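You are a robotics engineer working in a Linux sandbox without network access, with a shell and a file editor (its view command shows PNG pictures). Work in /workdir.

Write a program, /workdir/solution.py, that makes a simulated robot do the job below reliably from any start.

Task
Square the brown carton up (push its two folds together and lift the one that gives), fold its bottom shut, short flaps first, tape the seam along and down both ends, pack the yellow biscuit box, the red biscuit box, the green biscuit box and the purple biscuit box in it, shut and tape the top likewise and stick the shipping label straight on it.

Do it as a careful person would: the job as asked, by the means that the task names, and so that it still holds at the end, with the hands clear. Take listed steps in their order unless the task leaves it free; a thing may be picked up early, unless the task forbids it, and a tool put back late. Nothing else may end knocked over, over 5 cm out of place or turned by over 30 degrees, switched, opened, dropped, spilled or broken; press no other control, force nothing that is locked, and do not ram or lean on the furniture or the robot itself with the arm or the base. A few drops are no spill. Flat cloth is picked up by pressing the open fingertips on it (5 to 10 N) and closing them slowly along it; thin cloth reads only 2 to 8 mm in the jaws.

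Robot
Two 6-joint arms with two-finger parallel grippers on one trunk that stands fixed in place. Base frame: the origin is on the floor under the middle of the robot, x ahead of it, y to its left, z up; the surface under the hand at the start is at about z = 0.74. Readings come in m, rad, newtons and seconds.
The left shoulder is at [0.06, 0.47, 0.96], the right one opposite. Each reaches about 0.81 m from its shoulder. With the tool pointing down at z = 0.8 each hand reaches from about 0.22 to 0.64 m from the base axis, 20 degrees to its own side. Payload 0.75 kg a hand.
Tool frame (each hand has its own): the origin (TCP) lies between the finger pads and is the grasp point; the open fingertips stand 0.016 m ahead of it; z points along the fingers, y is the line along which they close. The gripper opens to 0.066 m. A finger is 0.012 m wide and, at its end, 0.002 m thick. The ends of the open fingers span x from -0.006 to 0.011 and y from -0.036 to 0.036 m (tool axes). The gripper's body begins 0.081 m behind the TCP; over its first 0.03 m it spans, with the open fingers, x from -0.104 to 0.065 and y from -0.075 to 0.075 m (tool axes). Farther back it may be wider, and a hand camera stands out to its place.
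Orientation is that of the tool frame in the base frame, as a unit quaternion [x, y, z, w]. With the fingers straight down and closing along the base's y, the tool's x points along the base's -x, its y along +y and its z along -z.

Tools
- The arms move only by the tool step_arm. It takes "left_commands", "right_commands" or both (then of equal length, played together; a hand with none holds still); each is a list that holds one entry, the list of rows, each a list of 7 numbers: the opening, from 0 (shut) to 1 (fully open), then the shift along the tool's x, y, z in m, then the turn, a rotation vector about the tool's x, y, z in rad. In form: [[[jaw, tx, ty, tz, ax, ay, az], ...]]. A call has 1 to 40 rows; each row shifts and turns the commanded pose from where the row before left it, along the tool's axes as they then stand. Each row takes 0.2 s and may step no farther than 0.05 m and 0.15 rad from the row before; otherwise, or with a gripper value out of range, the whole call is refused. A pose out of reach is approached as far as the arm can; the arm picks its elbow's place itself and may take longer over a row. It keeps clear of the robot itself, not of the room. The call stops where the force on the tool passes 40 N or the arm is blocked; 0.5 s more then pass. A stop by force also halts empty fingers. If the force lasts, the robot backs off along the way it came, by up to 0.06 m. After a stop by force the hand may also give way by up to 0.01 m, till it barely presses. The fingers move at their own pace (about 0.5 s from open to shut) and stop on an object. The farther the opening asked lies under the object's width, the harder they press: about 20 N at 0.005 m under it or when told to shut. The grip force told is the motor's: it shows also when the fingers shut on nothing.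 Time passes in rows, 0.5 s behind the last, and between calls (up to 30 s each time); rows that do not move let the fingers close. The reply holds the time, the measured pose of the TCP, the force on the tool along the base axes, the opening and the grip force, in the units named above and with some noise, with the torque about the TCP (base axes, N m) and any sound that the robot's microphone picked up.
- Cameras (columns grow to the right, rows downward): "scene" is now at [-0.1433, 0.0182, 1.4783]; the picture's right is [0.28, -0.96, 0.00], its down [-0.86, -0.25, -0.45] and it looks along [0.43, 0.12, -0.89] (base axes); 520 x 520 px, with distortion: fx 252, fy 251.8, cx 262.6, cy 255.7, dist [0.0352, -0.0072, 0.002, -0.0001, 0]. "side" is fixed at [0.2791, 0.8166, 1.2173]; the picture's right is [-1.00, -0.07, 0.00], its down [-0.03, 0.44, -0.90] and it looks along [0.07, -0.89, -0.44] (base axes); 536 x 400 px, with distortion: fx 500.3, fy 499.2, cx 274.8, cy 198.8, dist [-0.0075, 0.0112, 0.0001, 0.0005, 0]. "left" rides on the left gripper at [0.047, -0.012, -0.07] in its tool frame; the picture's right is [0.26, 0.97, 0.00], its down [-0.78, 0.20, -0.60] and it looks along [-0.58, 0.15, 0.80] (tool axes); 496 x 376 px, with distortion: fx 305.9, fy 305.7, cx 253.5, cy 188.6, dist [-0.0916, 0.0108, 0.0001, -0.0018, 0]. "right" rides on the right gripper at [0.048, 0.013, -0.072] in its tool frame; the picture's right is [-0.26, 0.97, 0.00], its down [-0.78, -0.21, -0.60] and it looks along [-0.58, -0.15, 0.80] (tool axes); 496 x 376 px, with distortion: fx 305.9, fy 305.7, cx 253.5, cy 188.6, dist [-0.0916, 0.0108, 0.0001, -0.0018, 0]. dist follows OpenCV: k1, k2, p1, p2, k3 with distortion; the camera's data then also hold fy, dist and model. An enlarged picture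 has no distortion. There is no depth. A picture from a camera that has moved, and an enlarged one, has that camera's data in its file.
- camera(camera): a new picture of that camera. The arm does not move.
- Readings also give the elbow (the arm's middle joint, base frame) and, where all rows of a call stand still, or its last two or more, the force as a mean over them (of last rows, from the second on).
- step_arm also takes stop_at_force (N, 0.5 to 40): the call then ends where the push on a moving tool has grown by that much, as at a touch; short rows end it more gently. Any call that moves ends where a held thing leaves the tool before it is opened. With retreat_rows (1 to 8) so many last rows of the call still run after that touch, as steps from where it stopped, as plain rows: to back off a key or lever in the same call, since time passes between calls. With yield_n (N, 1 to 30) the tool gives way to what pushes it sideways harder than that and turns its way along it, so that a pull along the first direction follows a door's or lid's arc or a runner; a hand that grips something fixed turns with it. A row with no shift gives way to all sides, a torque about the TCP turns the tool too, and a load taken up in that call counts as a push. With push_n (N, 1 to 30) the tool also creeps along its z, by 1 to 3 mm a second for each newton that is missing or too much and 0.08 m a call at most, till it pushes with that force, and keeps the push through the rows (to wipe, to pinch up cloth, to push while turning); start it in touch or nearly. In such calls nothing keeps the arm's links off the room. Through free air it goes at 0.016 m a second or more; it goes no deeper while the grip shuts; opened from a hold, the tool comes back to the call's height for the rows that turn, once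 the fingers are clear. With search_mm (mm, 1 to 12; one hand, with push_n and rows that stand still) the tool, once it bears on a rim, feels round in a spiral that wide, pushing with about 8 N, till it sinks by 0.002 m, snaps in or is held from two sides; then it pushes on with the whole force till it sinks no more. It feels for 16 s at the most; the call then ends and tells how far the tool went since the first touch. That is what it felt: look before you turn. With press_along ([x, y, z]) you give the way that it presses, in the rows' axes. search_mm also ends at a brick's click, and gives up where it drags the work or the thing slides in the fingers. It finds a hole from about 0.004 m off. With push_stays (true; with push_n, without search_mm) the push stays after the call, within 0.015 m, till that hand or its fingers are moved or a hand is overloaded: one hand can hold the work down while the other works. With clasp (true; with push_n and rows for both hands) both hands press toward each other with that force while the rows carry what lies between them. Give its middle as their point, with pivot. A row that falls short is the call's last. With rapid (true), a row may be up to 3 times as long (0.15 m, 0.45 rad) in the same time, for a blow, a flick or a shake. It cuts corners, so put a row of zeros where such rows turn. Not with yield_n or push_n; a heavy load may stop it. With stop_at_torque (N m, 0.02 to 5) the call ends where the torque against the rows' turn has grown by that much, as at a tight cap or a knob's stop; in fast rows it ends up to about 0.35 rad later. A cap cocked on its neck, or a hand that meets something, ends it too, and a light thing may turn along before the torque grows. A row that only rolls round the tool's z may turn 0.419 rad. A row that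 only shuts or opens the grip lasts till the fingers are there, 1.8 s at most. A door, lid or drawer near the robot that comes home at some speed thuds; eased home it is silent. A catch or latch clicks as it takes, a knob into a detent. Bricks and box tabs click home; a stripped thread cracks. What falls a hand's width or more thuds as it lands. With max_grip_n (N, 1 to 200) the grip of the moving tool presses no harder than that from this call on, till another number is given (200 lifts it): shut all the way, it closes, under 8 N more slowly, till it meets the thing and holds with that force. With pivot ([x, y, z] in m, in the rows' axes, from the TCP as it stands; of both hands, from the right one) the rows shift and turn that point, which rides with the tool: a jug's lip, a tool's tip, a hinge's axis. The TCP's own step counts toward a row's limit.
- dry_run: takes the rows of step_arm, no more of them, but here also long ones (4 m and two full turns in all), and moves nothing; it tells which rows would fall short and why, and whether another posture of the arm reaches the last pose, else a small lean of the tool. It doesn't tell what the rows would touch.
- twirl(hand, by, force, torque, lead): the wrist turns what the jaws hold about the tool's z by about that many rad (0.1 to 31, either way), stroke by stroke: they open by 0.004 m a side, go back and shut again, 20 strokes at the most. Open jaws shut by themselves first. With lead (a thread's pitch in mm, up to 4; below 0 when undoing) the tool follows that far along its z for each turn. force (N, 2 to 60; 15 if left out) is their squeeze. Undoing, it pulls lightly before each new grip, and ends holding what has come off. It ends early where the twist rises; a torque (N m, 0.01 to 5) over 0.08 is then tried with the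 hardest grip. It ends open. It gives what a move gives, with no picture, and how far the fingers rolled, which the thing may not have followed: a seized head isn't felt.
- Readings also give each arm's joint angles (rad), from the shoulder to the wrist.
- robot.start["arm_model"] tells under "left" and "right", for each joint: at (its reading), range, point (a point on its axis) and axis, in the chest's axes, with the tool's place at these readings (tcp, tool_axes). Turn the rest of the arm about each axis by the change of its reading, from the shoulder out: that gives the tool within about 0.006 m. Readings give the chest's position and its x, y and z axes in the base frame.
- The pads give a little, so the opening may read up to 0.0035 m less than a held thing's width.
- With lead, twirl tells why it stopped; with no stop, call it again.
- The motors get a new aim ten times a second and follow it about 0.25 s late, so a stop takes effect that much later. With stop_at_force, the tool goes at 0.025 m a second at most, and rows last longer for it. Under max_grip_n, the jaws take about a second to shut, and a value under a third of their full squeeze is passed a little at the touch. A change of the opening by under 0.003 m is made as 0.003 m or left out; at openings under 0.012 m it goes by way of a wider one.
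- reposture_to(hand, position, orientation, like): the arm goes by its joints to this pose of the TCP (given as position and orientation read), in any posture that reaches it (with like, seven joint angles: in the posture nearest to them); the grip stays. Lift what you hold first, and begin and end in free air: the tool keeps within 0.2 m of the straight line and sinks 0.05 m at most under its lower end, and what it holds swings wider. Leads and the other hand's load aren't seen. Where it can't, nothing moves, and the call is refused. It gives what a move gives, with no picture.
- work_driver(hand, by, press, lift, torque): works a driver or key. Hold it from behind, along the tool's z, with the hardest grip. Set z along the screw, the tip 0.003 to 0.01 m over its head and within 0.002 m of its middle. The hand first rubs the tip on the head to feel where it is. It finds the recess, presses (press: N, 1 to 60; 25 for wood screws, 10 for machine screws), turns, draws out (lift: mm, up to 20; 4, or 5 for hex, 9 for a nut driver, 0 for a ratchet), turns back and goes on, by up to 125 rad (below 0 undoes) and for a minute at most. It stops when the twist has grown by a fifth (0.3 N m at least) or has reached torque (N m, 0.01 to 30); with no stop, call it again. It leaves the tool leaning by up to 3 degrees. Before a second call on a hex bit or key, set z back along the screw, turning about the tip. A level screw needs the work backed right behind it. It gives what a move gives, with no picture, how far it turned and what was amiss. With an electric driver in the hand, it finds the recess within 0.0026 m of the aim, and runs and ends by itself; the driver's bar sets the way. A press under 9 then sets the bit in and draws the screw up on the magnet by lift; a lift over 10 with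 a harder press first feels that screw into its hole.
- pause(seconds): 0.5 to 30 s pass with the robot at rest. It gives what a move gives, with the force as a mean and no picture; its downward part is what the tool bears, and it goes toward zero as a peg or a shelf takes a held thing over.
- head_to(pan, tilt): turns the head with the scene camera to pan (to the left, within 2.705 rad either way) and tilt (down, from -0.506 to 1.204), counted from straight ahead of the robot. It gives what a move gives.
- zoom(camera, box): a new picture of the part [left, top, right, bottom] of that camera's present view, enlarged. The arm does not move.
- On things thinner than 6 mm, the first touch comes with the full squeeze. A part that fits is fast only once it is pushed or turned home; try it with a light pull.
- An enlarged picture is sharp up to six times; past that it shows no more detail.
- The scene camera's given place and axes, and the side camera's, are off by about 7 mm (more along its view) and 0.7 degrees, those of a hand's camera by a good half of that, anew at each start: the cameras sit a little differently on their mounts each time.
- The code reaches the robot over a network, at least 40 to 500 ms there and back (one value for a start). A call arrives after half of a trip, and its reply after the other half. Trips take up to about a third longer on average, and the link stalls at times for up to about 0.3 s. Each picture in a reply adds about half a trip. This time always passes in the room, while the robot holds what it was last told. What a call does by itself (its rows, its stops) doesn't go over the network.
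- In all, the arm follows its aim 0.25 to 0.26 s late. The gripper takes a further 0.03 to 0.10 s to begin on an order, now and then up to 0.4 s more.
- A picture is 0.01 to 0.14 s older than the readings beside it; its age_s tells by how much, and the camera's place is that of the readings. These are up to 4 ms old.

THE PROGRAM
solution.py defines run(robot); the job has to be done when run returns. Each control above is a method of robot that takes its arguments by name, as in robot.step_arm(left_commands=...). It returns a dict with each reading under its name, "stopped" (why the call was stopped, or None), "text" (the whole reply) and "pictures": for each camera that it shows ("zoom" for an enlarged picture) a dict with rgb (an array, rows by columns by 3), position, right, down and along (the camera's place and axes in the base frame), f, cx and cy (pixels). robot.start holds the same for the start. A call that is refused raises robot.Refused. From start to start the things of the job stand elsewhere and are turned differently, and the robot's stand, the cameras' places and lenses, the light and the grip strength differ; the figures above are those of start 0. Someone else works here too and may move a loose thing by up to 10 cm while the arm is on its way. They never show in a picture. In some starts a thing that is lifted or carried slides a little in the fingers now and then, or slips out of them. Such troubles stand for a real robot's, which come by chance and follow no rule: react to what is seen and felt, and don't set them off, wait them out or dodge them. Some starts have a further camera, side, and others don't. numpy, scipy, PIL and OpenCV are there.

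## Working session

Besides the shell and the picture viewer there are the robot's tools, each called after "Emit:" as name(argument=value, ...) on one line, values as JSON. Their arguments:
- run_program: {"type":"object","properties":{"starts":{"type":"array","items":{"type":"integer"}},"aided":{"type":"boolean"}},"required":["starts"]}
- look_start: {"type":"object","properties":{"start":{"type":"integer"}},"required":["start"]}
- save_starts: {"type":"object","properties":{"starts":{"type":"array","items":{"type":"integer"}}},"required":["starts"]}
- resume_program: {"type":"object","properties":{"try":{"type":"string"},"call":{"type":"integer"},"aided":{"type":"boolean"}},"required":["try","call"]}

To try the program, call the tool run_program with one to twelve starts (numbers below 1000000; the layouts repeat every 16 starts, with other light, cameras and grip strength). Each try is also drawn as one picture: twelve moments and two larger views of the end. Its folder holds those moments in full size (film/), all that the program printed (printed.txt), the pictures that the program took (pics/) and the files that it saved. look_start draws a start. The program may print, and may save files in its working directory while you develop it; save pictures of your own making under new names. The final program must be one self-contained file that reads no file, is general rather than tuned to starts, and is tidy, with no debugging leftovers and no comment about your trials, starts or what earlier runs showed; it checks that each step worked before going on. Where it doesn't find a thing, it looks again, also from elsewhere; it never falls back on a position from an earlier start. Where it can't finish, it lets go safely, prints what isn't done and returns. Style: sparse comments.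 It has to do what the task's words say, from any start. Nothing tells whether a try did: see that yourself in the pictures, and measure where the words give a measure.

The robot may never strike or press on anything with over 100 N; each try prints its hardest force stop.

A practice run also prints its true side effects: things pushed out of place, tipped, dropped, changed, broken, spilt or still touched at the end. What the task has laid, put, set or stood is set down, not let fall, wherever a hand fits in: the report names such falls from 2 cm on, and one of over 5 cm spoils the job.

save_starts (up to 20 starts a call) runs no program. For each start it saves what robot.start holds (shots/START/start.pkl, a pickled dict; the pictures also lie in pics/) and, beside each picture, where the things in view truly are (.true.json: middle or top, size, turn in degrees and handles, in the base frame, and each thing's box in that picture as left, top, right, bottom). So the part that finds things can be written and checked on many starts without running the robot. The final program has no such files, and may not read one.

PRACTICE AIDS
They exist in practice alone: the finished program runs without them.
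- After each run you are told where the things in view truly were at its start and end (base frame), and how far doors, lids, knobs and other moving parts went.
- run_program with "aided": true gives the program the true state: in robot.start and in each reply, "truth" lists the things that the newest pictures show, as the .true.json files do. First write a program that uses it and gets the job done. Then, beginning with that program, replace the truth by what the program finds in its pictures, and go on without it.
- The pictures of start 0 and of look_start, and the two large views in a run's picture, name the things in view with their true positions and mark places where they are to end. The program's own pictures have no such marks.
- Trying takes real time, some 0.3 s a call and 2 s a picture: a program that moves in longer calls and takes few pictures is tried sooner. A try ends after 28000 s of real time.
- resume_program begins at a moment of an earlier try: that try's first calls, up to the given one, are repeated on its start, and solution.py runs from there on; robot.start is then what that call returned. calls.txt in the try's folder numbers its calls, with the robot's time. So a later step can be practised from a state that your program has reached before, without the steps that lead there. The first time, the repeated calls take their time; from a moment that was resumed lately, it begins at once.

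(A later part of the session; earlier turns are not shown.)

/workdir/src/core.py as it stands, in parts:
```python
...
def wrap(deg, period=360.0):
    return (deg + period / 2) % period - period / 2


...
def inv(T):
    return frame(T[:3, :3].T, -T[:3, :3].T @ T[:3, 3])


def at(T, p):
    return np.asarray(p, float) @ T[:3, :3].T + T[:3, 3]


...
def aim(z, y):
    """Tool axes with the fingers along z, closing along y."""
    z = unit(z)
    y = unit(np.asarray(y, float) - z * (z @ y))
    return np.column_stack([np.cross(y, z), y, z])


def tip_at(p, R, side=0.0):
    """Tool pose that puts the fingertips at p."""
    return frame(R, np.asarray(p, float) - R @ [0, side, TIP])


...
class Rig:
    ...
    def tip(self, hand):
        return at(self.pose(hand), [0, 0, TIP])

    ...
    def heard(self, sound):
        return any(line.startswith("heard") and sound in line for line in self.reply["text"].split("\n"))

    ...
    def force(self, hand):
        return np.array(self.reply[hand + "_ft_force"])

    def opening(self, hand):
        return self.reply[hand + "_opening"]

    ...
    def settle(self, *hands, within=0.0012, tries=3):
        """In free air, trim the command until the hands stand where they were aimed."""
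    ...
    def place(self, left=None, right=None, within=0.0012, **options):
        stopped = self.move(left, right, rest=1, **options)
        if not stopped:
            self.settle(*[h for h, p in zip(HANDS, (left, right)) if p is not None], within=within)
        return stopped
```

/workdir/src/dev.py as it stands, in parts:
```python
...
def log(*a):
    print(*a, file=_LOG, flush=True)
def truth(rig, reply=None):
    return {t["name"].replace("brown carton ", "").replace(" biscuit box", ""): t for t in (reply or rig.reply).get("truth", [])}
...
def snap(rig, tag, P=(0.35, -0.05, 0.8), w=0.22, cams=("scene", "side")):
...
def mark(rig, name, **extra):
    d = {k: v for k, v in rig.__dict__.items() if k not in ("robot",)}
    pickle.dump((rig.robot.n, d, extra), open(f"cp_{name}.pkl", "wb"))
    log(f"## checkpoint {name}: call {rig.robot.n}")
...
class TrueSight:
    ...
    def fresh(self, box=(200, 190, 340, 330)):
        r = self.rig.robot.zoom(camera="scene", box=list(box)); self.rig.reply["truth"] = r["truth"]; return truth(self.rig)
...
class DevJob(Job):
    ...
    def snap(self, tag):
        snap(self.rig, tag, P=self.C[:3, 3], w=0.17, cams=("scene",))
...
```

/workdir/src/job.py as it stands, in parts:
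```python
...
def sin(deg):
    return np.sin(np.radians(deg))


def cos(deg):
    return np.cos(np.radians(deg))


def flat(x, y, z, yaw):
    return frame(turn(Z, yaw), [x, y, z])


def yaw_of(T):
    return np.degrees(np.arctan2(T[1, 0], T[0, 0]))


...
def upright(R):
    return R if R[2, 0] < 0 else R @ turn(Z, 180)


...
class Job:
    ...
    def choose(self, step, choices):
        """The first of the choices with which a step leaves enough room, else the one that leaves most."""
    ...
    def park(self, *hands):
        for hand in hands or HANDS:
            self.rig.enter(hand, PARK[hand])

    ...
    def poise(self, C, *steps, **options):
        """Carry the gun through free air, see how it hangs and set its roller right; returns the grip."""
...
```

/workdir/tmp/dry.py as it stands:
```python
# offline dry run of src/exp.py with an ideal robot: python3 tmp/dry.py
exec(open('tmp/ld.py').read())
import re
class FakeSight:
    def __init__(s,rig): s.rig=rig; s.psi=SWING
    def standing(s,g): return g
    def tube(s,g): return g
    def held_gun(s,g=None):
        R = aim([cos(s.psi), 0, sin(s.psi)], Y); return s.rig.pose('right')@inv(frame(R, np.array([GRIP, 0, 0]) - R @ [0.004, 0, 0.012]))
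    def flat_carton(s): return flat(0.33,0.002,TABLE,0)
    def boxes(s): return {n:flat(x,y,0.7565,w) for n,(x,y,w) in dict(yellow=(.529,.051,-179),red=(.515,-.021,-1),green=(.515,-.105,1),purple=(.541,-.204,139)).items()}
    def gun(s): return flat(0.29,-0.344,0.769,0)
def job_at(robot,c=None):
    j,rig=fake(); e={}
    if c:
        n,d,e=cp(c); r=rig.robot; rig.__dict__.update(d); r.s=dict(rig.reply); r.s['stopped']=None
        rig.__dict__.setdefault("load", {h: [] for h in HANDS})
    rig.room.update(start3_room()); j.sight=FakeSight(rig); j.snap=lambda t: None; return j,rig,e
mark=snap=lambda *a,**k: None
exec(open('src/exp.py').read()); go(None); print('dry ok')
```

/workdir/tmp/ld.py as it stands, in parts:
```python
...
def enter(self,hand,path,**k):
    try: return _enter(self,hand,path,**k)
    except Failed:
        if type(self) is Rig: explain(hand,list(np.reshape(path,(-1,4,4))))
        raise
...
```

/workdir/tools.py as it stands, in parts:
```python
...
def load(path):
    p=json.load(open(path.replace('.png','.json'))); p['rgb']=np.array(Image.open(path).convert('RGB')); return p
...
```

```bash
cd /workdir && sed -i "s/s\/  \*\/ \/g'/s\/ [flr]b=90\/\/g; s\/ th 90.0\/\/; s\/ z\\\\[ *-\\\\?0\\\\. *-\\\\?0\\\\. *1\\\\. *\\\\]\/\/; s\/  *\/ \/g; s\/ bt=90 ft=90 lt=90 rt=90\/ shut\/'/" L && cat L && ./L 2 520 's*.png'
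```

```text
#!/bin/bash
cd /workdir; CUT=${CUT:-250} ./last.sh "$@" | sed 's/ z\[-\?0\. *-\?0\. *-\?1\. *\]//; s/ th 8[6-9][0-9.]*//; s/ [lr]t=-\?0//g; s/ [flr]b=90//g; s/ th 90.0//; s/ z\[ *-\?0\. *-\?0\. *1\. *\]//; s/  */ /g; s/ bt=90 ft=90 lt=90 rt=90/ shut/'
runs/076_start3
450 poised (0.145, 0.05, -20): lag [-3 1 -9] [0 1 2] o 0.0 21.8 box [ 0.377 -0.029 0.787] yaw 29 shut psi 41 pry -1 roller [ 0 143 48] lean -20 
455 poised (0.135, -0.038, -8): lag [-2 1 -9] [-1 0 1] o 0.0 21.8 box [ 0.377 -0.029 0.787] yaw 29 shut psi 41 pry -1 roller [ -1 137 -40] lean -9 
457 (0.06, -0.038, 3): lag [-2 1 -9] [ 17 -12 -2] o 0.0 23.0 box [ 0.377 -0.029 0.787] yaw 29 shut psi 38 pry 5 roller [ 3 116 -42] lean -6 heard: rip
459 (0.06, -0.004, 3): lag [-2 1 -9] [ 18 -11 1] o 0.0 23.0 box [ 0.377 -0.029 0.787] yaw 29 shut psi 39 pry 5 roller [ -2 116 -11] lean -6 heard: rip
463 poised (0.1, 0.035, -8): lag [-2 1 -9] [-1 -1 0] o 0.0 21.8 box [ 0.377 -0.029 0.787] yaw 29 shut psi 39 pry 0 roller [ 1 103 34] lean -9 
465 (0.088, 0.012, -4): lag [-2 1 -9] [ 1 -2 -2] o 0.0 21.8 box [ 0.377 -0.029 0.787] yaw 29 shut psi 40 pry -1 roller [ 0 86 14] lean -3 heard: rip
467 (-0.09, 0.012, -10): lag [-2 1 -9] [-1 0 3] o 0.0 21.8 box [ 0.377 -0.029 0.787] yaw 29 shut psi 39 pry -1 roller [ 0 -90 15] lean -10 heard: rip, rip, rip, rip
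469 (-0.095, 0.028, -15): lag [-2 1 -9] [-1 2 -1] o 0.0 21.8 box [ 0.377 -0.029 0.787] yaw 29 shut psi 39 pry 0 roller [ 1 -97 35] lean -15 
475 poised (-0.135, 0.03, -80): lag [-2 1 -9] [-1 1 1] o 0.0 22.2 box [ 0.377 -0.029 0.787] yaw 29 shut psi 37 pry -3 roller [ 1 -137 28] lean -80 
482 poised (-0.13, -0.006, -80): lag [-2 2 -9] [1 1 2] o 0.0 22.2 box [ 0.377 -0.029 0.787] yaw 29 shut psi 37 pry -3 roller [ 1 -131 -9] lean -80 
484 bear -0.115: lag [-2 2 -9] [ 2 -4 3] o 0.0 22.6 box [ 0.377 -0.028 0.787] yaw 29 shut psi 35 pry -5 roller [ 4 -115 -21] lean -77 heard: rip
486 bear -0.110: lag [-2 2 -9] [1 0 2] o 0.0 22.6 box [ 0.377 -0.028 0.787] yaw 29 shut psi 35 pry -5 roller [ 5 -116 -23] lean -76 
488 (np.float64(-0.11040536531702846), -0.027, -80): lag [-2 2 -9] [0 0 0] o 0.0 22.6 box [ 0.377 -0.028 0.787] yaw 29 shut psi 34 pry -5 roller [ 10 -116 -42] lean -76 heard: rip
491 (-0.2, 0.03, -55): lag [-2 3 -9] [-2 5 4] o 0.0 22.6 box [ 0.377 -0.028 0.787] yaw 29 shut psi 36 pry -4 roller [ 4 -212 17] lean -53 heard: snap
## checkpoint cut: call 492
493 swung back: lag [-2 3 -9] [1 3 3] o 0.0 21.8 box [ 0.377 -0.028 0.787] yaw 29 shut psi 47 pry -1 roller [ -33 -408 11] lean 15 
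495 nose: lag [-2 2 -9] [-3 0 -9] o 0.0 21.8 box [ 0.377 -0.028 0.787] yaw 29 shut psi 42 pry -3 roller [ -16 -426 -71] lean 21 
497 half: lag [-2 3 -9] [ 0 6 -1] o 0.0 21.8 box [ 0.377 -0.028 0.787] yaw 29 shut psi -26 pry -1 roller [ -16 -420 -67] lean 34 
499 laid: lag [-2 2 -9] [-2 1 -4] o 0.0 21.8 box [ 0.377 -0.028 0.787] yaw 29 shut 
506 done: lag [ 4 -1 0] [-1 4 -2] o 0.0 52.6 
## checkpoint taped: call 508
```

View /workdir/tmp/m.png

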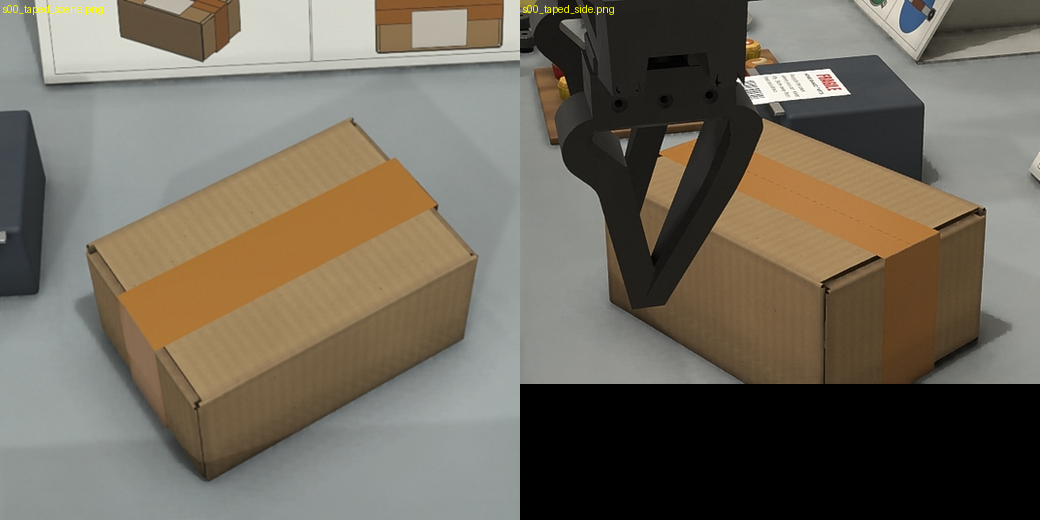

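```bash
cd /workdir && ls runs/076_start3 runs/076_start3/film; python3 -c "
from PIL import Image
im=Image.open('runs/076_start3/film.png'); print(im.size)
w,h=im.size; im.crop((0,int(h*0.55),w,h)).save('tmp/m.png')"; grep -ho '"name": "[^"]*"' shots/*/pics/*.true.json | sort | uniq -c | sort -rn | head -60 | awk '{$1=$1};1' | tr '\n' ';'; python3 -c "
import json;d=json.load(open('shots/3/pics/000_scene.true.json'));print(d.keys());[print(t) for t in d['things'] if 'label' in t['name'] or 'goal' in str(t)]"
```

```text
runs/076_start3:
calls.txt
cp_cut.pkl
cp_taped.pkl
film
film.png
log.txt
pics
printed.txt
s00_taped_scene.png
s00_taped_side.png
solution.py

runs/076_start3/film:
00_667s.png
01_667s.png
02_725s.png
03_725s.png
04_763s.png
05_763s.png
06_804s.png
07_804s.png
08_847s.png
09_847s.png
10_888s.png
11_888s.png
(1280, 1000)
80 "name": "yellow biscuit box";80 "name": "shipping label";80 "name": "red biscuit box";80 "name": "purple biscuit box";80 "name": "green biscuit box";80 "name": "brown carton inside";72 "name": "cashew cookie";68 "name": "brown carton";68 "name": "brown carton left wall";68 "name": "brown carton back wall";64 "name": "brown carton back top flap";60 "name": "brown carton back bottom flap";56 "name": "label feeder";52 "name": "brown carton left bottom flap";44 "name": "red tape gun";44 "name": "brown carton left top flap";44 "name": "brown carton front top flap";40 "name": "brown carton front bottom flap";36 "name": "chocolate tart";24 "name": "baked pineapple tart";20 "name": "brown carton right wall";20 "name": "brown carton right top flap";20 "name": "brown carton right bottom flap";dict_keys(['time_s', 'things'])
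{'name': 'shipping label', 'centre': [0.433, 0.2, 0.815], 'size': [0.06, 0.09, 0.0], 'yaw': -90.0, 'tilt': 0, 'foot_top_z': [0.814, 0.816], 'box': [190, 259, 206, 277]}
```

View /workdir/tmp/m.png

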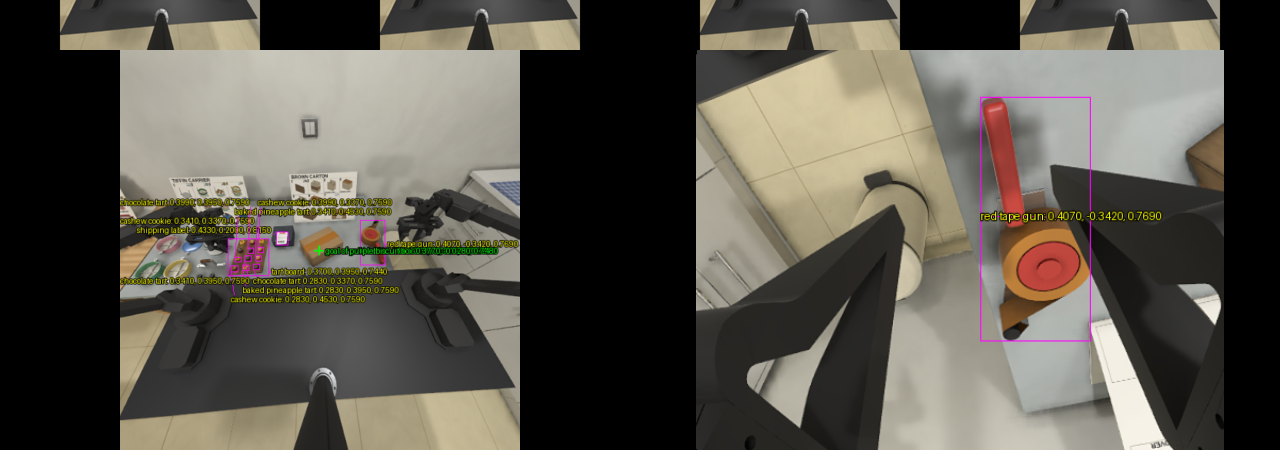

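```bash
cd /workdir
cat > src/exp.py <<'EOF'
def go(robot):
    j, rig, e = job_at(robot, "076_start3/cp_taped.pkl"); C = j.C = e["C"]
    L = flat(0.433, 0.2, 0.815, 0)
    def lab(tag, P):
        snap(rig, tag, P=P, w=0.11, cams=("scene", "left"))
        snap(rig, tag, P=P, w=0.11, cams=("side",))
        t = truth(rig).get("shipping label"); log(tag, rig.tip("left"), rig.opening("left"), rig.force("left"), t and (t["centre"], t["yaw"], t["tilt"], t["foot_top_z"]), heard(rig))
    def pinch(F, pitch, flip, back=0.0, up=0.0):
        return F @ tip_at([-0.031 - back, 0, up], aim([cos(pitch), 0, -sin(pitch)], flip * Z))
    goal = C @ flat(-0.034, 0, 0.003, -90)
    def take(t, pitch, flip):
        r = t.rig
        r.go("left", jaw=0.45)
        r.enter("left", [pinch(L, pitch, flip, 0.04), pinch(L, pitch, flip), pinch(L, pitch, flip, 0.04, 0.04), pinch(goal, pitch, flip, 0, 0.05), pinch(goal, 28, flip, 0, 0.003)])
        r.settle("left")
        r.go("left", pinch(L, pitch, flip), speed=0.05, rest=1)
    pitch, flip = j.choose(take, [(p, f) for p in (15, 20, 25, 30) for f in (1, -1)])
    take(j, pitch, flip); lab("open", L[:3, 3])
    rig.go("left", jaw=0, rest=2); lab("shut", L[:3, 3])
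    rig.go("left", pinch(L, pitch, flip, 0.01, 0.02), speed=0.03, rest=1); lab("up", L[:3, 3])
    rig.go("left", pinch(L, pitch, flip, 0.03, 0.07), speed=0.04, rest=1); lab("off", L[:3, 3])
    mark(rig, "label", C=C, pitch=pitch, flip=flip)
    if type(rig.robot).__name__ == "Counter":
        from PIL import Image
        Image.fromarray(rig.robot.zoom(camera="scene", box=[230, 150, 320, 240])["pictures"]["zoom"]["rgb"]).save("board.png")
EOF
./B
```

```text
rated -0.54 (30, 1)
open [0.402 0.2   0.815] 0.049 [ 3.6 -3.8  1.8] ([0.433, 0.2, 0.815], -90.0, 0, [0.814, 0.816]) 
shut [0.402 0.2   0.815] 0.049 [ 3.6 -3.8  1.8] ([0.433, 0.2, 0.815], -90.0, 0, [0.814, 0.816]) 
up [0.392 0.2   0.835] 0.049 [ 3.6 -3.8  1.8] ([0.433, 0.2, 0.815], -90.0, 0, [0.814, 0.816]) 
off [0.372 0.2   0.885] 0.049 [ 3.6 -3.8  1.8] ([0.433, 0.2, 0.815], -90.0, 0, [0.814, 0.816]) 
dry ok
```

Emit:
resume_program(try="076_start3", call=508, aided=true)

```text
start 3: the program ran to its end; ended at 909 s after 21 calls; force stops 0; side effects: parcel label is still touched; picture: runs/077_start3/film.png
truly, at the start (base frame, m): brown carton middle [0.33, 0.002, 0.742], turned -90.0 degrees; yellow biscuit box middle [0.529, 0.051, 0.756], turned -179.0 degrees; brown carton inside top [0.29, 0.002, 0.811], turned -90.0 degrees; red biscuit box middle [0.515, -0.021, 0.756], turned -1.0 degrees; green biscuit box middle [0.515, -0.105, 0.756], turned 1.0 degrees; purple biscuit box middle [0.541, -0.204, 0.756], turned 139.0 degrees; shipping label middle [0.433, 0.2, 0.815], turned -90.0 degrees; brown carton back wall middle [0.33, -0.132, 0.75], turned to 178.0 degrees (shut 90.0, open 0.0); brown carton right wall middle [0.33, -0.165, 0.744], turned to 2.0 degrees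 (shut 90.0, open 0.0); brown carton back bottom flap middle [0.25, -0.132, 0.75], turned to 0.0 degrees (shut 90.0, open 0.0); brown carton back top flap middle [0.41, -0.132, 0.75], turned to 0.0 degrees (shut 90.0, open 0.0); brown carton right bottom flap middle [0.254, -0.165, 0.744], turned to -0.0 degrees (shut 90.0, open 0.0); brown carton right top flap middle [0.406, -0.165, 0.744], turned to -0.0 degrees (shut 90.0, open 0.0); brown carton left bottom flap middle [0.254, 0.035, 0.748], turned to 0.0 degrees (shut 90.0, open 0.0); brown carton front bottom flap middle [0.25, 0.002, 0.742], turned to 0.0 degrees (shut 90.0, open 0.0); red tape gun middle [0.383, -0.327, 0.769], turned 0.0 degrees
truly, at the end (base frame, m): brown carton middle [0.438, 0.005, 0.787], turned -61.0 degrees; shipping label middle [0.396, 0.202, 0.869], turned -88.0 degrees; label feeder middle [0.471, 0.2, 0.777], turned -90.0 degrees; brown carton left wall middle [0.328, 0.061, 0.787], turned to 90.0 degrees (shut 90.0, open 0.0); cashew cookie middle [0.341, 0.337, 0.759], turned 4.0 degrees; cashew cookie middle [0.399, 0.337, 0.759], turned 51.0 degrees; brown carton left top flap middle [0.344, 0.031, 0.829], turned to 90.0 degrees (shut 90.0, open 0.0); chocolate tart middle [0.283, 0.337, 0.759], turned -90.0 degrees; baked pineapple tart middle [0.457, 0.337, 0.759], turned -43.0 degrees; chocolate tart middle [0.341, 0.395, 0.759], turned -43.0 degrees; chocolate tart middle [0.399, 0.395, 0.759], turned 51.0 degrees; brown carton front top flap middle [0.408, -0.011, 0.833], turned to 90.1 degrees (shut 90.0, open 0.0); tart board middle [0.37, 0.395, 0.744], turned -90.0 degrees; baked pineapple tart middle [0.283, 0.395, 0.759], turned 4.0 degrees; cashew cookie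 middle [0.457, 0.395, 0.759], turned -43.0 degrees; brown carton back top flap middle [0.347, -0.045, 0.833], turned to 90.3 degrees (shut 90.0, open 0.0)
truly, parts that move: brown carton back wall turns from 90 (shut) to 0 (open) degrees: 178 at the start, 90 to 178 on the way, 90 at the end; brown carton right wall turns from 90 (shut) to 0 (open) degrees: 2 at the start, 2 to 90 on the way, 90 at the end; brown carton back bottom flap turns from 90 (shut) to 0 (open) degrees: 0 at the start, 0 to 0 on the way, 0 at the end; brown carton back top flap turns from 90 (shut) to 0 (open) degrees: 0 at the start, 0 to 90.4 on the way, 90.3 at the end; brown carton right bottom flap turns from 90 (shut) to 0 (open) degrees: -0 at the start, -0 to -0 on the way, -0 at the end; brown carton right top flap turns from 90 (shut) to 0 (open) degrees: -0 at the start, -0 to 90 on the way, 90 at the end; brown carton left bottom flap turns from 90 (shut) to 0 (open) degrees: 0 at the start, 0 to 0 on the way, 0 at the end; brown carton front bottom flap turns from 90 (shut) to 0 (open) degrees: 0 at the start, 0 to 0 on the way, 0 at the end
```

```bash
cd /workdir && ./L 5 390 's*.png' board.png
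```

```text
runs/077_start3
508 rated -0.54 (30, 1): lag [ 4 -1 0] [-1 4 -2] o 0.0 52.6 box [ 0.377 -0.028 0.787] yaw 29 
open [0.4011 0.2003 0.8141] 0.03 [-3. 3.3 3.7] ([0.433, 0.2, 0.815], -90.0, 0, [0.814, 0.816]) 
shut [0.4041 0.1999 0.8227] 0.0004 [-8.3 6.3 13. ] ([0.435, 0.2, 0.822], -90.0, 0, [0.815, 0.83]) 
up [0.3904 0.2024 0.8392] 0.0004 [ 3. -4.5 -5.7] ([0.42, 0.203, 0.831], -88.0, 19, [0.815, 0.848]) 
off [0.3718 0.2024 0.8878] 0.0004 [ 2.9 -4.9 -5.3] ([0.396, 0.202, 0.869], -88.0, 37, [0.841, 0.896]) 
## checkpoint label: call 528
```

View /workdir/tmp/m.png

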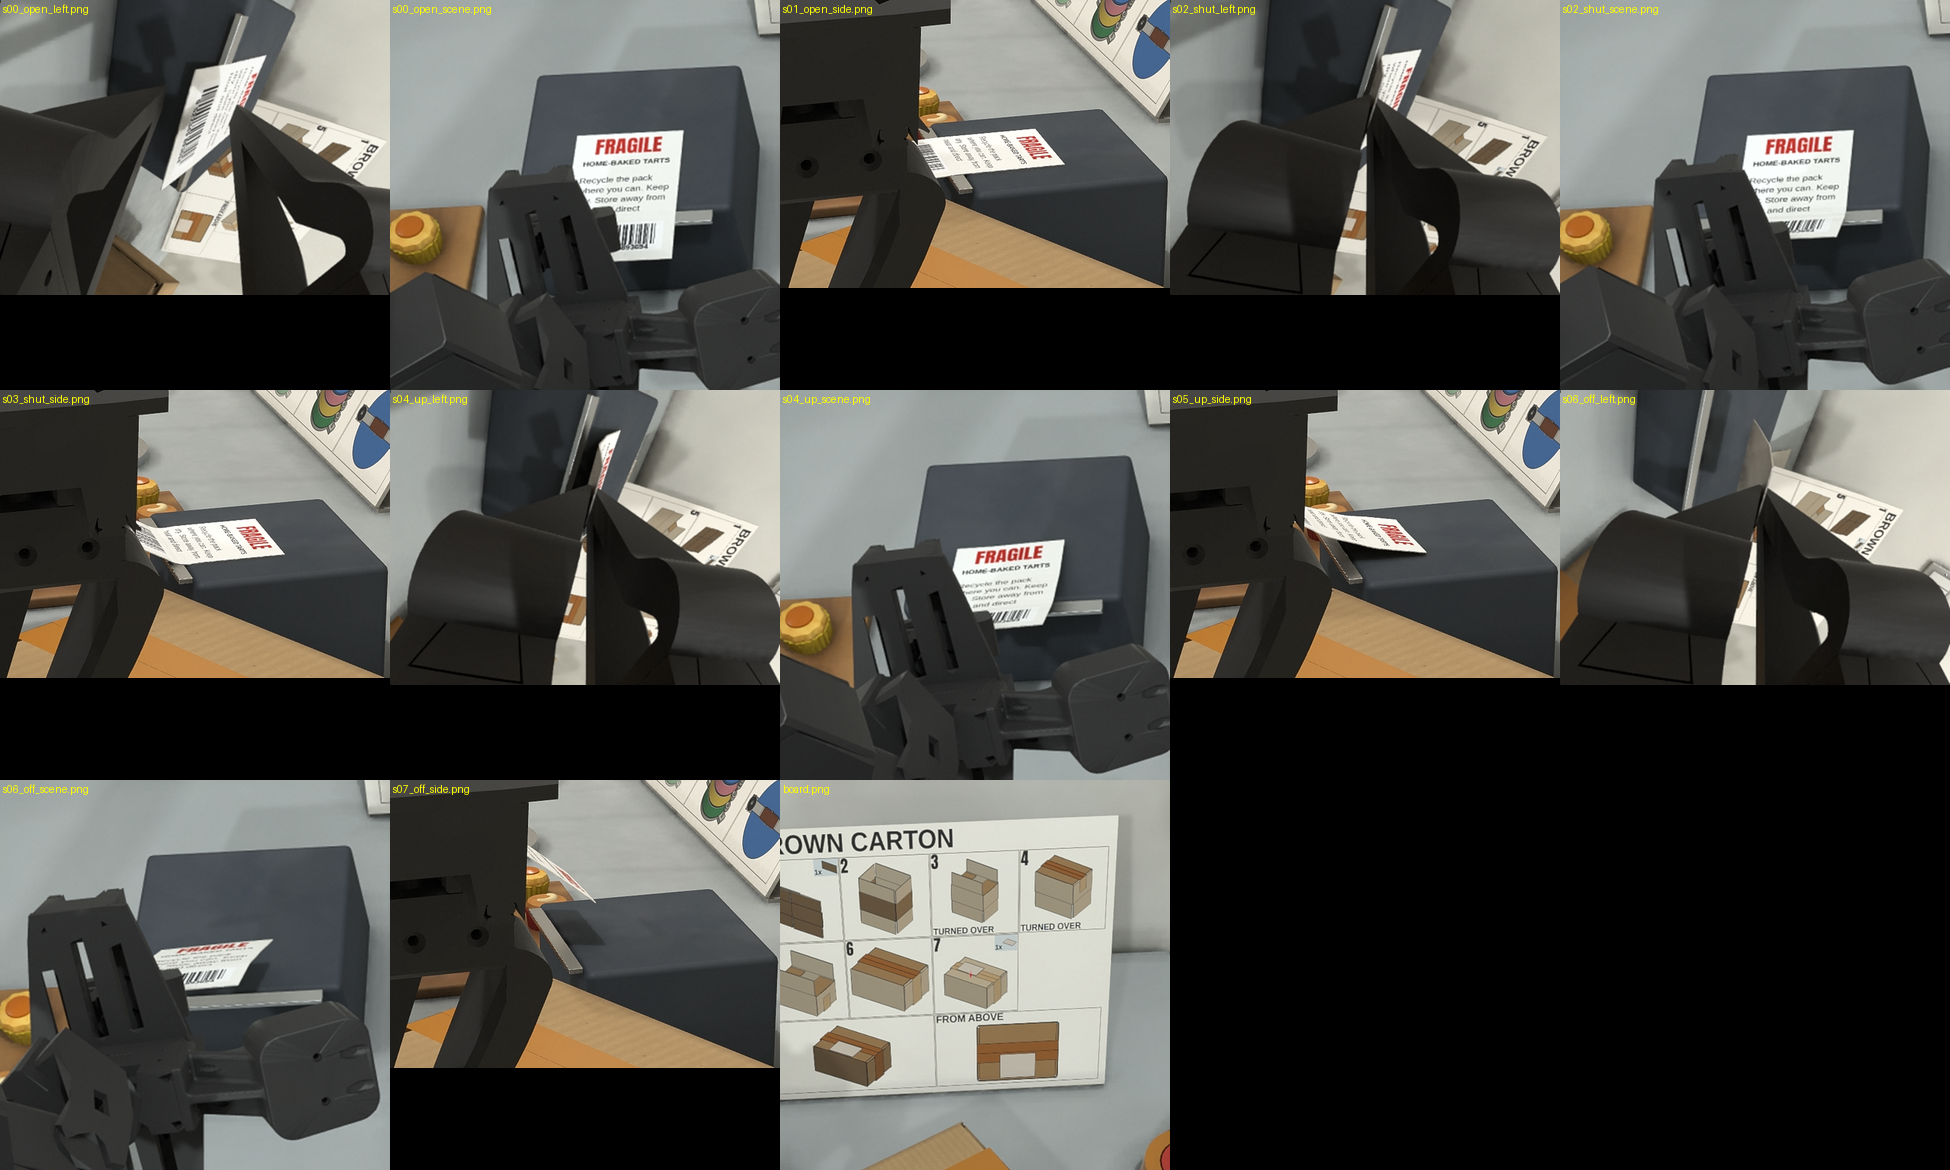

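```bash
cd /workdir
cat > src/exp.py <<'EOF'
def go(robot):
    j, rig, e = job_at(robot, "077_start3/cp_label.pkl"); C = j.C = e["C"]; flip = e["flip"]
    def lab(tag, cams=("scene", "side")):
        snap(rig, tag, P=C[:3, 3], w=0.12, cams=cams)
        j.sight.fresh((225, 215, 285, 275))
        t = truth(rig).get("shipping label"); log(tag, (1000 * at(inv(C), rig.tip("left"))).round(), (1000 * at(inv(C), rig.tip("right"))).round(), rig.opening("left"), t and ((1000 * at(inv(C), t["centre"])).round(), t["yaw"] - yaw_of(C), t["tilt"], t["foot_top_z"]), heard(rig))
        return t
    goal = C @ flat(-0.033, 0, 0.003, -90)
    def pinch(F, pitch, rise, up=0.0, back=0.0):
        return F @ tip_at([0.045 - 0.076 * cos(rise) - back, 0, 0.076 * sin(rise) + up], aim([cos(pitch), 0, -sin(pitch)], flip * Z))
    def wipe(y, z):
        return goal @ tip_at([y, 0, z], upright(aim([-cos(60), 0, -sin(60)], Y)))
    rig.go("right", jaw=0.45)
    rig.enter("right", [wipe(0.07, 0.06), wipe(0.03, 0), wipe(-0.04, 0)])
    rig.enter("left", [pinch(goal, 25, 32, 0.015), pinch(goal, 25, 5)])
    rig.settle("left")
    t = lab("hover")
    if type(rig.robot).__name__ == "Counter":
        want = at(goal, [0.045 - 0.045 * cos(32), 0, 0])
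        fix = flat(*want, wrap(yaw_of(C) - t["yaw"], 180)) @ inv(flat(*t["centre"][:2], want[2], 0))
    else:
        fix = np.eye(4)
    F = fix @ goal
    rig.place(left=pinch(F, 25, 32, 0.015)); lab("fixed", ("scene",))
    rig.go("left", [pinch(F, 25, r) for r in (32, 25, 18, 12, 7)], speed=0.03, rest=1); lab("laid")
    rig.place(right=wipe(0.028, 0.015), speed=0.1)
    rig.go("right", wipe(0.028, 0.0), speed=0.03, push=-6 * Z, rest=2); lab("pinned")
    rig.go("left", pinch(F, 25, 7, 0.003), jaw=0.15, rest=1); lab("opened")
    rig.go("left", pinch(F, 25, 7, 0.006, 0.03), speed=0.03, rest=1); lab("left")
    rig.go("left", pinch(F, 25, 7, 0.06, 0.09), speed=0.1)
    rig.go("right", [wipe(0.04, 0), wipe(-0.04, 0)], speed=0.03, rest=1)
    rig.go("right", wipe(-0.04, 0.03), speed=0.05, push=np.zeros(3))
    j.park(); lab("end")
    mark(rig, "end", C=C)
EOF
./B
```

```text
Traceback (most recent call last):
  File "/workdir/tmp/dry.py", line 20, in <module>
    exec(open('src/exp.py').read()); go(None); print('dry ok')
                                     ~~^^^^^^
  File "<string>", line 17, in go
  File "<string>", line 5, in lab
AttributeError: 'FakeSight' object has no attribute 'fresh'
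```

Emit:
resume_program(try="077_start3", call=528, aided=true)

```text
start 3: the program ran to its end; ended at 909 s after 0 calls; force stops 0; side effects: parcel label is still touched; picture: runs/078_start3/film.png
truly, at the start (base frame, m): brown carton middle [0.33, 0.002, 0.742], turned -90.0 degrees; yellow biscuit box middle [0.529, 0.051, 0.756], turned -179.0 degrees; brown carton inside top [0.29, 0.002, 0.811], turned -90.0 degrees; red biscuit box middle [0.515, -0.021, 0.756], turned -1.0 degrees; green biscuit box middle [0.515, -0.105, 0.756], turned 1.0 degrees; purple biscuit box middle [0.541, -0.204, 0.756], turned 139.0 degrees; shipping label middle [0.433, 0.2, 0.815], turned -90.0 degrees; brown carton back wall middle [0.33, -0.132, 0.75], turned to 178.0 degrees (shut 90.0, open 0.0); brown carton right wall middle [0.33, -0.165, 0.744], turned to 2.0 degrees (shut 90.0, open 0.0); brown carton back bottom flap middle [0.25, -0.132, 0.75], turned to 0.0 degrees (shut 90.0, open 0.0); brown carton back top flap middle [0.41, -0.132, 0.75], turned to 0.0 degrees (shut 90.0, open 0.0); brown carton right bottom flap middle [0.254, -0.165, 0.744], turned to -0.0 degrees (shut 90.0, open 0.0); brown carton right top flap middle [0.406, -0.165, 0.744], turned to -0.0 degrees (shut 90.0, open 0.0); brown carton left bottom flap middle [0.254, 0.035, 0.748], turned to 0.0 degrees (shut 90.0, open 0.0); brown carton front bottom flap middle [0.25, 0.002, 0.742], turned to 0.0 degrees (shut 90.0, open 0.0); red tape gun middle [0.383, -0.327, 0.769], turned 0.0 degrees
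truly, at the end (base frame, m): brown carton middle [0.438, 0.005, 0.787], turned -61.0 degrees; shipping label middle [0.396, 0.202, 0.868], turned -88.0 degrees; label feeder middle [0.471, 0.2, 0.777], turned -90.0 degrees; brown carton left wall middle [0.328, 0.061, 0.787], turned to 90.0 degrees (shut 90.0, open 0.0); cashew cookie middle [0.341, 0.337, 0.759], turned 4.0 degrees; brown carton left top flap middle [0.344, 0.031, 0.829], turned to 90.0 degrees (shut 90.0, open 0.0); chocolate tart middle [0.283, 0.337, 0.759], turned -90.0 degrees; baked pineapple tart middle [0.457, 0.337, 0.759], turned -43.0 degrees; chocolate tart middle [0.341, 0.395, 0.759], turned -43.0 degrees; brown carton front top flap middle [0.408, -0.011, 0.833], turned to 90.1 degrees (shut 90.0, open 0.0); tart board middle [0.37, 0.395, 0.744], turned -90.0 degrees; baked pineapple tart middle [0.283, 0.395, 0.759], turned 4.0 degrees; cashew cookie middle [0.457, 0.395, 0.759], turned -43.0 degrees; brown carton back top flap middle [0.347, -0.045, 0.833], turned to 90.3 degrees (shut 90.0, open 0.0); baked pineapple tart middle [0.341, 0.453, 0.759], turned 51.0 degrees; cashew cookie middle [0.283, 0.453, 0.759], turned -90.0 degrees
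truly, parts that move: brown carton back wall turns from 90 (shut) to 0 (open) degrees: 178 at the start, 178 to 178 on the way, 178 at the end; brown carton right wall turns from 90 (shut) to 0 (open) degrees: 2 at the start, 2 to 2 on the way, 2 at the end; brown carton back bottom flap turns from 90 (shut) to 0 (open) degrees: 0 at the start, 0 to 0 on the way, 0 at the end; brown carton back top flap turns from 90 (shut) to 0 (open) degrees: 0 at the start, 0 to 90.3 on the way, 90.3 at the end; brown carton right bottom flap turns from 90 (shut) to 0 (open) degrees: -0 at the start, -0 to -0 on the way, -0 at the end; brown carton right top flap turns from 90 (shut) to 0 (open) degrees: -0 at the start, -0 to -0 on the way, -0 at the end; brown carton left bottom flap turns from 90 (shut) to 0 (open) degrees: 0 at the start, 0 to 0 on the way, 0 at the end; brown carton front bottom flap turns from 90 (shut) to 0 (open) degrees: 0 at the start, 0 to 0 on the way, 0 at the end
```

```bash
cd /workdir && ./L 5 390 's*.png'
```

```text
runs/078_start3
NOT BUILT
```

View /workdir/tmp/m.png

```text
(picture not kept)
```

```bash
cd /workdir && sed -i 's/    def standing(s,g): return g/    def standing(s,g): return g\n    def fresh(s,*a): return {}/' tmp/dry.py && ./B | cut -c1-200
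```

```text
hover [-33.  19.  58.] [-33. -70.  63.] 0.049 (array([128., 192.,  36.]), np.float64(-117.0), 37, [0.841, 0.896]) 
fixed [-33.  19.  58.] [-33. -70.  63.] 0.049 (array([128., 192.,  36.]), np.float64(-117.0), 37, [0.841, 0.896]) 
laid [-33.  30.  12.] [-33. -70.  63.] 0.049 (array([128., 192.,  36.]), np.float64(-117.0), 37, [0.841, 0.896]) 
pinned [-33.  30.  12.] [-33. -28.   3.] 0.049 (array([128., 192.,  36.]), np.float64(-117.0), 37, [0.841, 0.896]) 
opened [-33.  30.  15.] [-33. -28.   3.] 0.049 (array([128., 192.,  36.]), np.float64(-117.0), 37, [0.841, 0.896]) 
left [-33.  60.  18.] [-33. -28.   3.] 0.049 (array([128., 192.,  36.]), np.float64(-117.0), 37, [0.841, 0.896]) 
end [ 68. 406. 151.] [-290. -241.  151.] 0.049 (array([128., 192.,  36.]), np.float64(-117.0), 37, [0.841, 0.896]) 
dry ok
```

Emit:
resume_program(try="077_start3", call=528, aided=true)

```text
start 3: the program ran to its end; ended at 961 s after 43 calls; force stops 0; side effects: none; picture: runs/079_start3/film.png
truly, at the start (base frame, m): brown carton middle [0.33, 0.002, 0.742], turned -90.0 degrees; yellow biscuit box middle [0.529, 0.051, 0.756], turned -179.0 degrees; brown carton inside top [0.29, 0.002, 0.811], turned -90.0 degrees; red biscuit box middle [0.515, -0.021, 0.756], turned -1.0 degrees; green biscuit box middle [0.515, -0.105, 0.756], turned 1.0 degrees; purple biscuit box middle [0.541, -0.204, 0.756], turned 139.0 degrees; shipping label middle [0.433, 0.2, 0.815], turned -90.0 degrees; brown carton back wall middle [0.33, -0.132, 0.75], turned to 178.0 degrees (shut 90.0, open 0.0); brown carton right wall middle [0.33, -0.165, 0.744], turned to 2.0 degrees (shut 90.0, open 0.0); brown carton back bottom flap middle [0.25, -0.132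, 0.75], turned to 0.0 degrees (shut 90.0, open 0.0); brown carton back top flap middle [0.41, -0.132, 0.75], turned to 0.0 degrees (shut 90.0, open 0.0); brown carton right bottom flap middle [0.254, -0.165, 0.744], turned to -0.0 degrees (shut 90.0, open 0.0); brown carton right top flap middle [0.406, -0.165, 0.744], turned to -0.0 degrees (shut 90.0, open 0.0); brown carton left bottom flap middle [0.254, 0.035, 0.748], turned to 0.0 degrees (shut 90.0, open 0.0); brown carton front bottom flap middle [0.25, 0.002, 0.742], turned to 0.0 degrees (shut 90.0, open 0.0); red tape gun middle [0.383, -0.327, 0.769], turned 0.0 degrees
truly, at the end (base frame, m): brown carton middle [0.423, 0.05, 0.787], turned -66.0 degrees; shipping label middle [0.33, 0.011, 0.835], turned -156.0 degrees; chocolate tart middle [0.283, 0.337, 0.759], turned -90.0 degrees; baked pineapple tart middle [0.283, 0.395, 0.759], turned 4.0 degrees; cashew cookie middle [0.341, 0.337, 0.759], turned 4.0 degrees; cashew cookie middle [0.283, 0.453, 0.759], turned -90.0 degrees; chocolate tart middle [0.341, 0.395, 0.759], turned -43.0 degrees; baked pineapple tart middle [0.341, 0.453, 0.759], turned 51.0 degrees; tart board middle [0.37, 0.395, 0.744], turned -90.0 degrees; cashew cookie middle [0.399, 0.337, 0.759], turned 51.0 degrees; chocolate tart middle [0.399, 0.395, 0.759], turned 51.0 degrees; red tape gun middle [0.408, -0.342, 0.769], turned -1.0 degrees; chocolate tart middle [0.399, 0.453, 0.759], turned 4.0 degrees; black thumb nut middle [0.25, 0.563, 0.749], turned -90.0 degrees; baked pineapple tart middle [0.457, 0.337, 0.759], turned -43.0 degrees; cashew cookie middle [0.457, 0.395, 0.759], turned -43.0 degrees
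truly, parts that move: brown carton back wall turns from 90 (shut) to 0 (open) degrees: 178 at the start, 90 to 178 on the way, 90 at the end; brown carton right wall turns from 90 (shut) to 0 (open) degrees: 2 at the start, 2 to 90 on the way, 90 at the end; brown carton back bottom flap turns from 90 (shut) to 0 (open) degrees: 0 at the start, 0 to 90 on the way, 90 at the end; brown carton back top flap turns from 90 (shut) to 0 (open) degrees: 0 at the start, 0 to 90.4 on the way, 90.3 at the end; brown carton right bottom flap turns from 90 (shut) to 0 (open) degrees: -0 at the start, -0 to -0 on the way, -0 at the end; brown carton right top flap turns from 90 (shut) to 0 (open) degrees: -0 at the start, -0 to 90 on the way, 90 at the end; brown carton left bottom flap turns from 90 (shut) to 0 (open) degrees: 0 at the start, 0 to 0 on the way, 0 at the end; brown carton front bottom flap turns from 90 (shut) to 0 (open) degrees: 0 at the start, 0 to 0 on the way, 0 at the end
```

```bash
cd /workdir && ./L 5 390 's*.png'
```

```text
runs/079_start3
hover [-31. 19. 61.] [-31. -76. 63.] 0.0004 (array([-33., -7., 49.]), np.float64(-179.0), 31, [0.858, 0.906]) 
fixed [-32. 18. 58.] [-31. -75. 64.] 0.0004 (array([-35., -8., 46.]), np.float64(-180.0), 32, [0.855, 0.903]) 
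laid [-29. 30. 12.] [-31. -75. 64.] 0.0004 (array([-31., -0., 13.]), np.float64(-179.0), 12, [0.834, 0.857]) 
pinned [-29. 31. 10.] [-36. -28. 7.] 0.0004 (array([-30., 1., 11.]), np.float64(-180.0), 12, [0.834, 0.854]) 
opened [-28. 30. 16.] [-35. -28. 7.] 0.0101 (array([-30., 1., 11.]), np.float64(-180.0), 14, [0.834, 0.854]) 
left [-31. 59. 21.] [-35. -28. 7.] 0.0101 (array([-31., 2., 3.]), np.float64(-180.0), 3, [0.834, 0.837]) 
end [ 67. 406. 155.] [-290. -245. 152.] 0.0101 (array([-22., 57., 2.]), np.float64(-185.0), 0, [0.834, 0.835]) 
## checkpoint end: call 571
```

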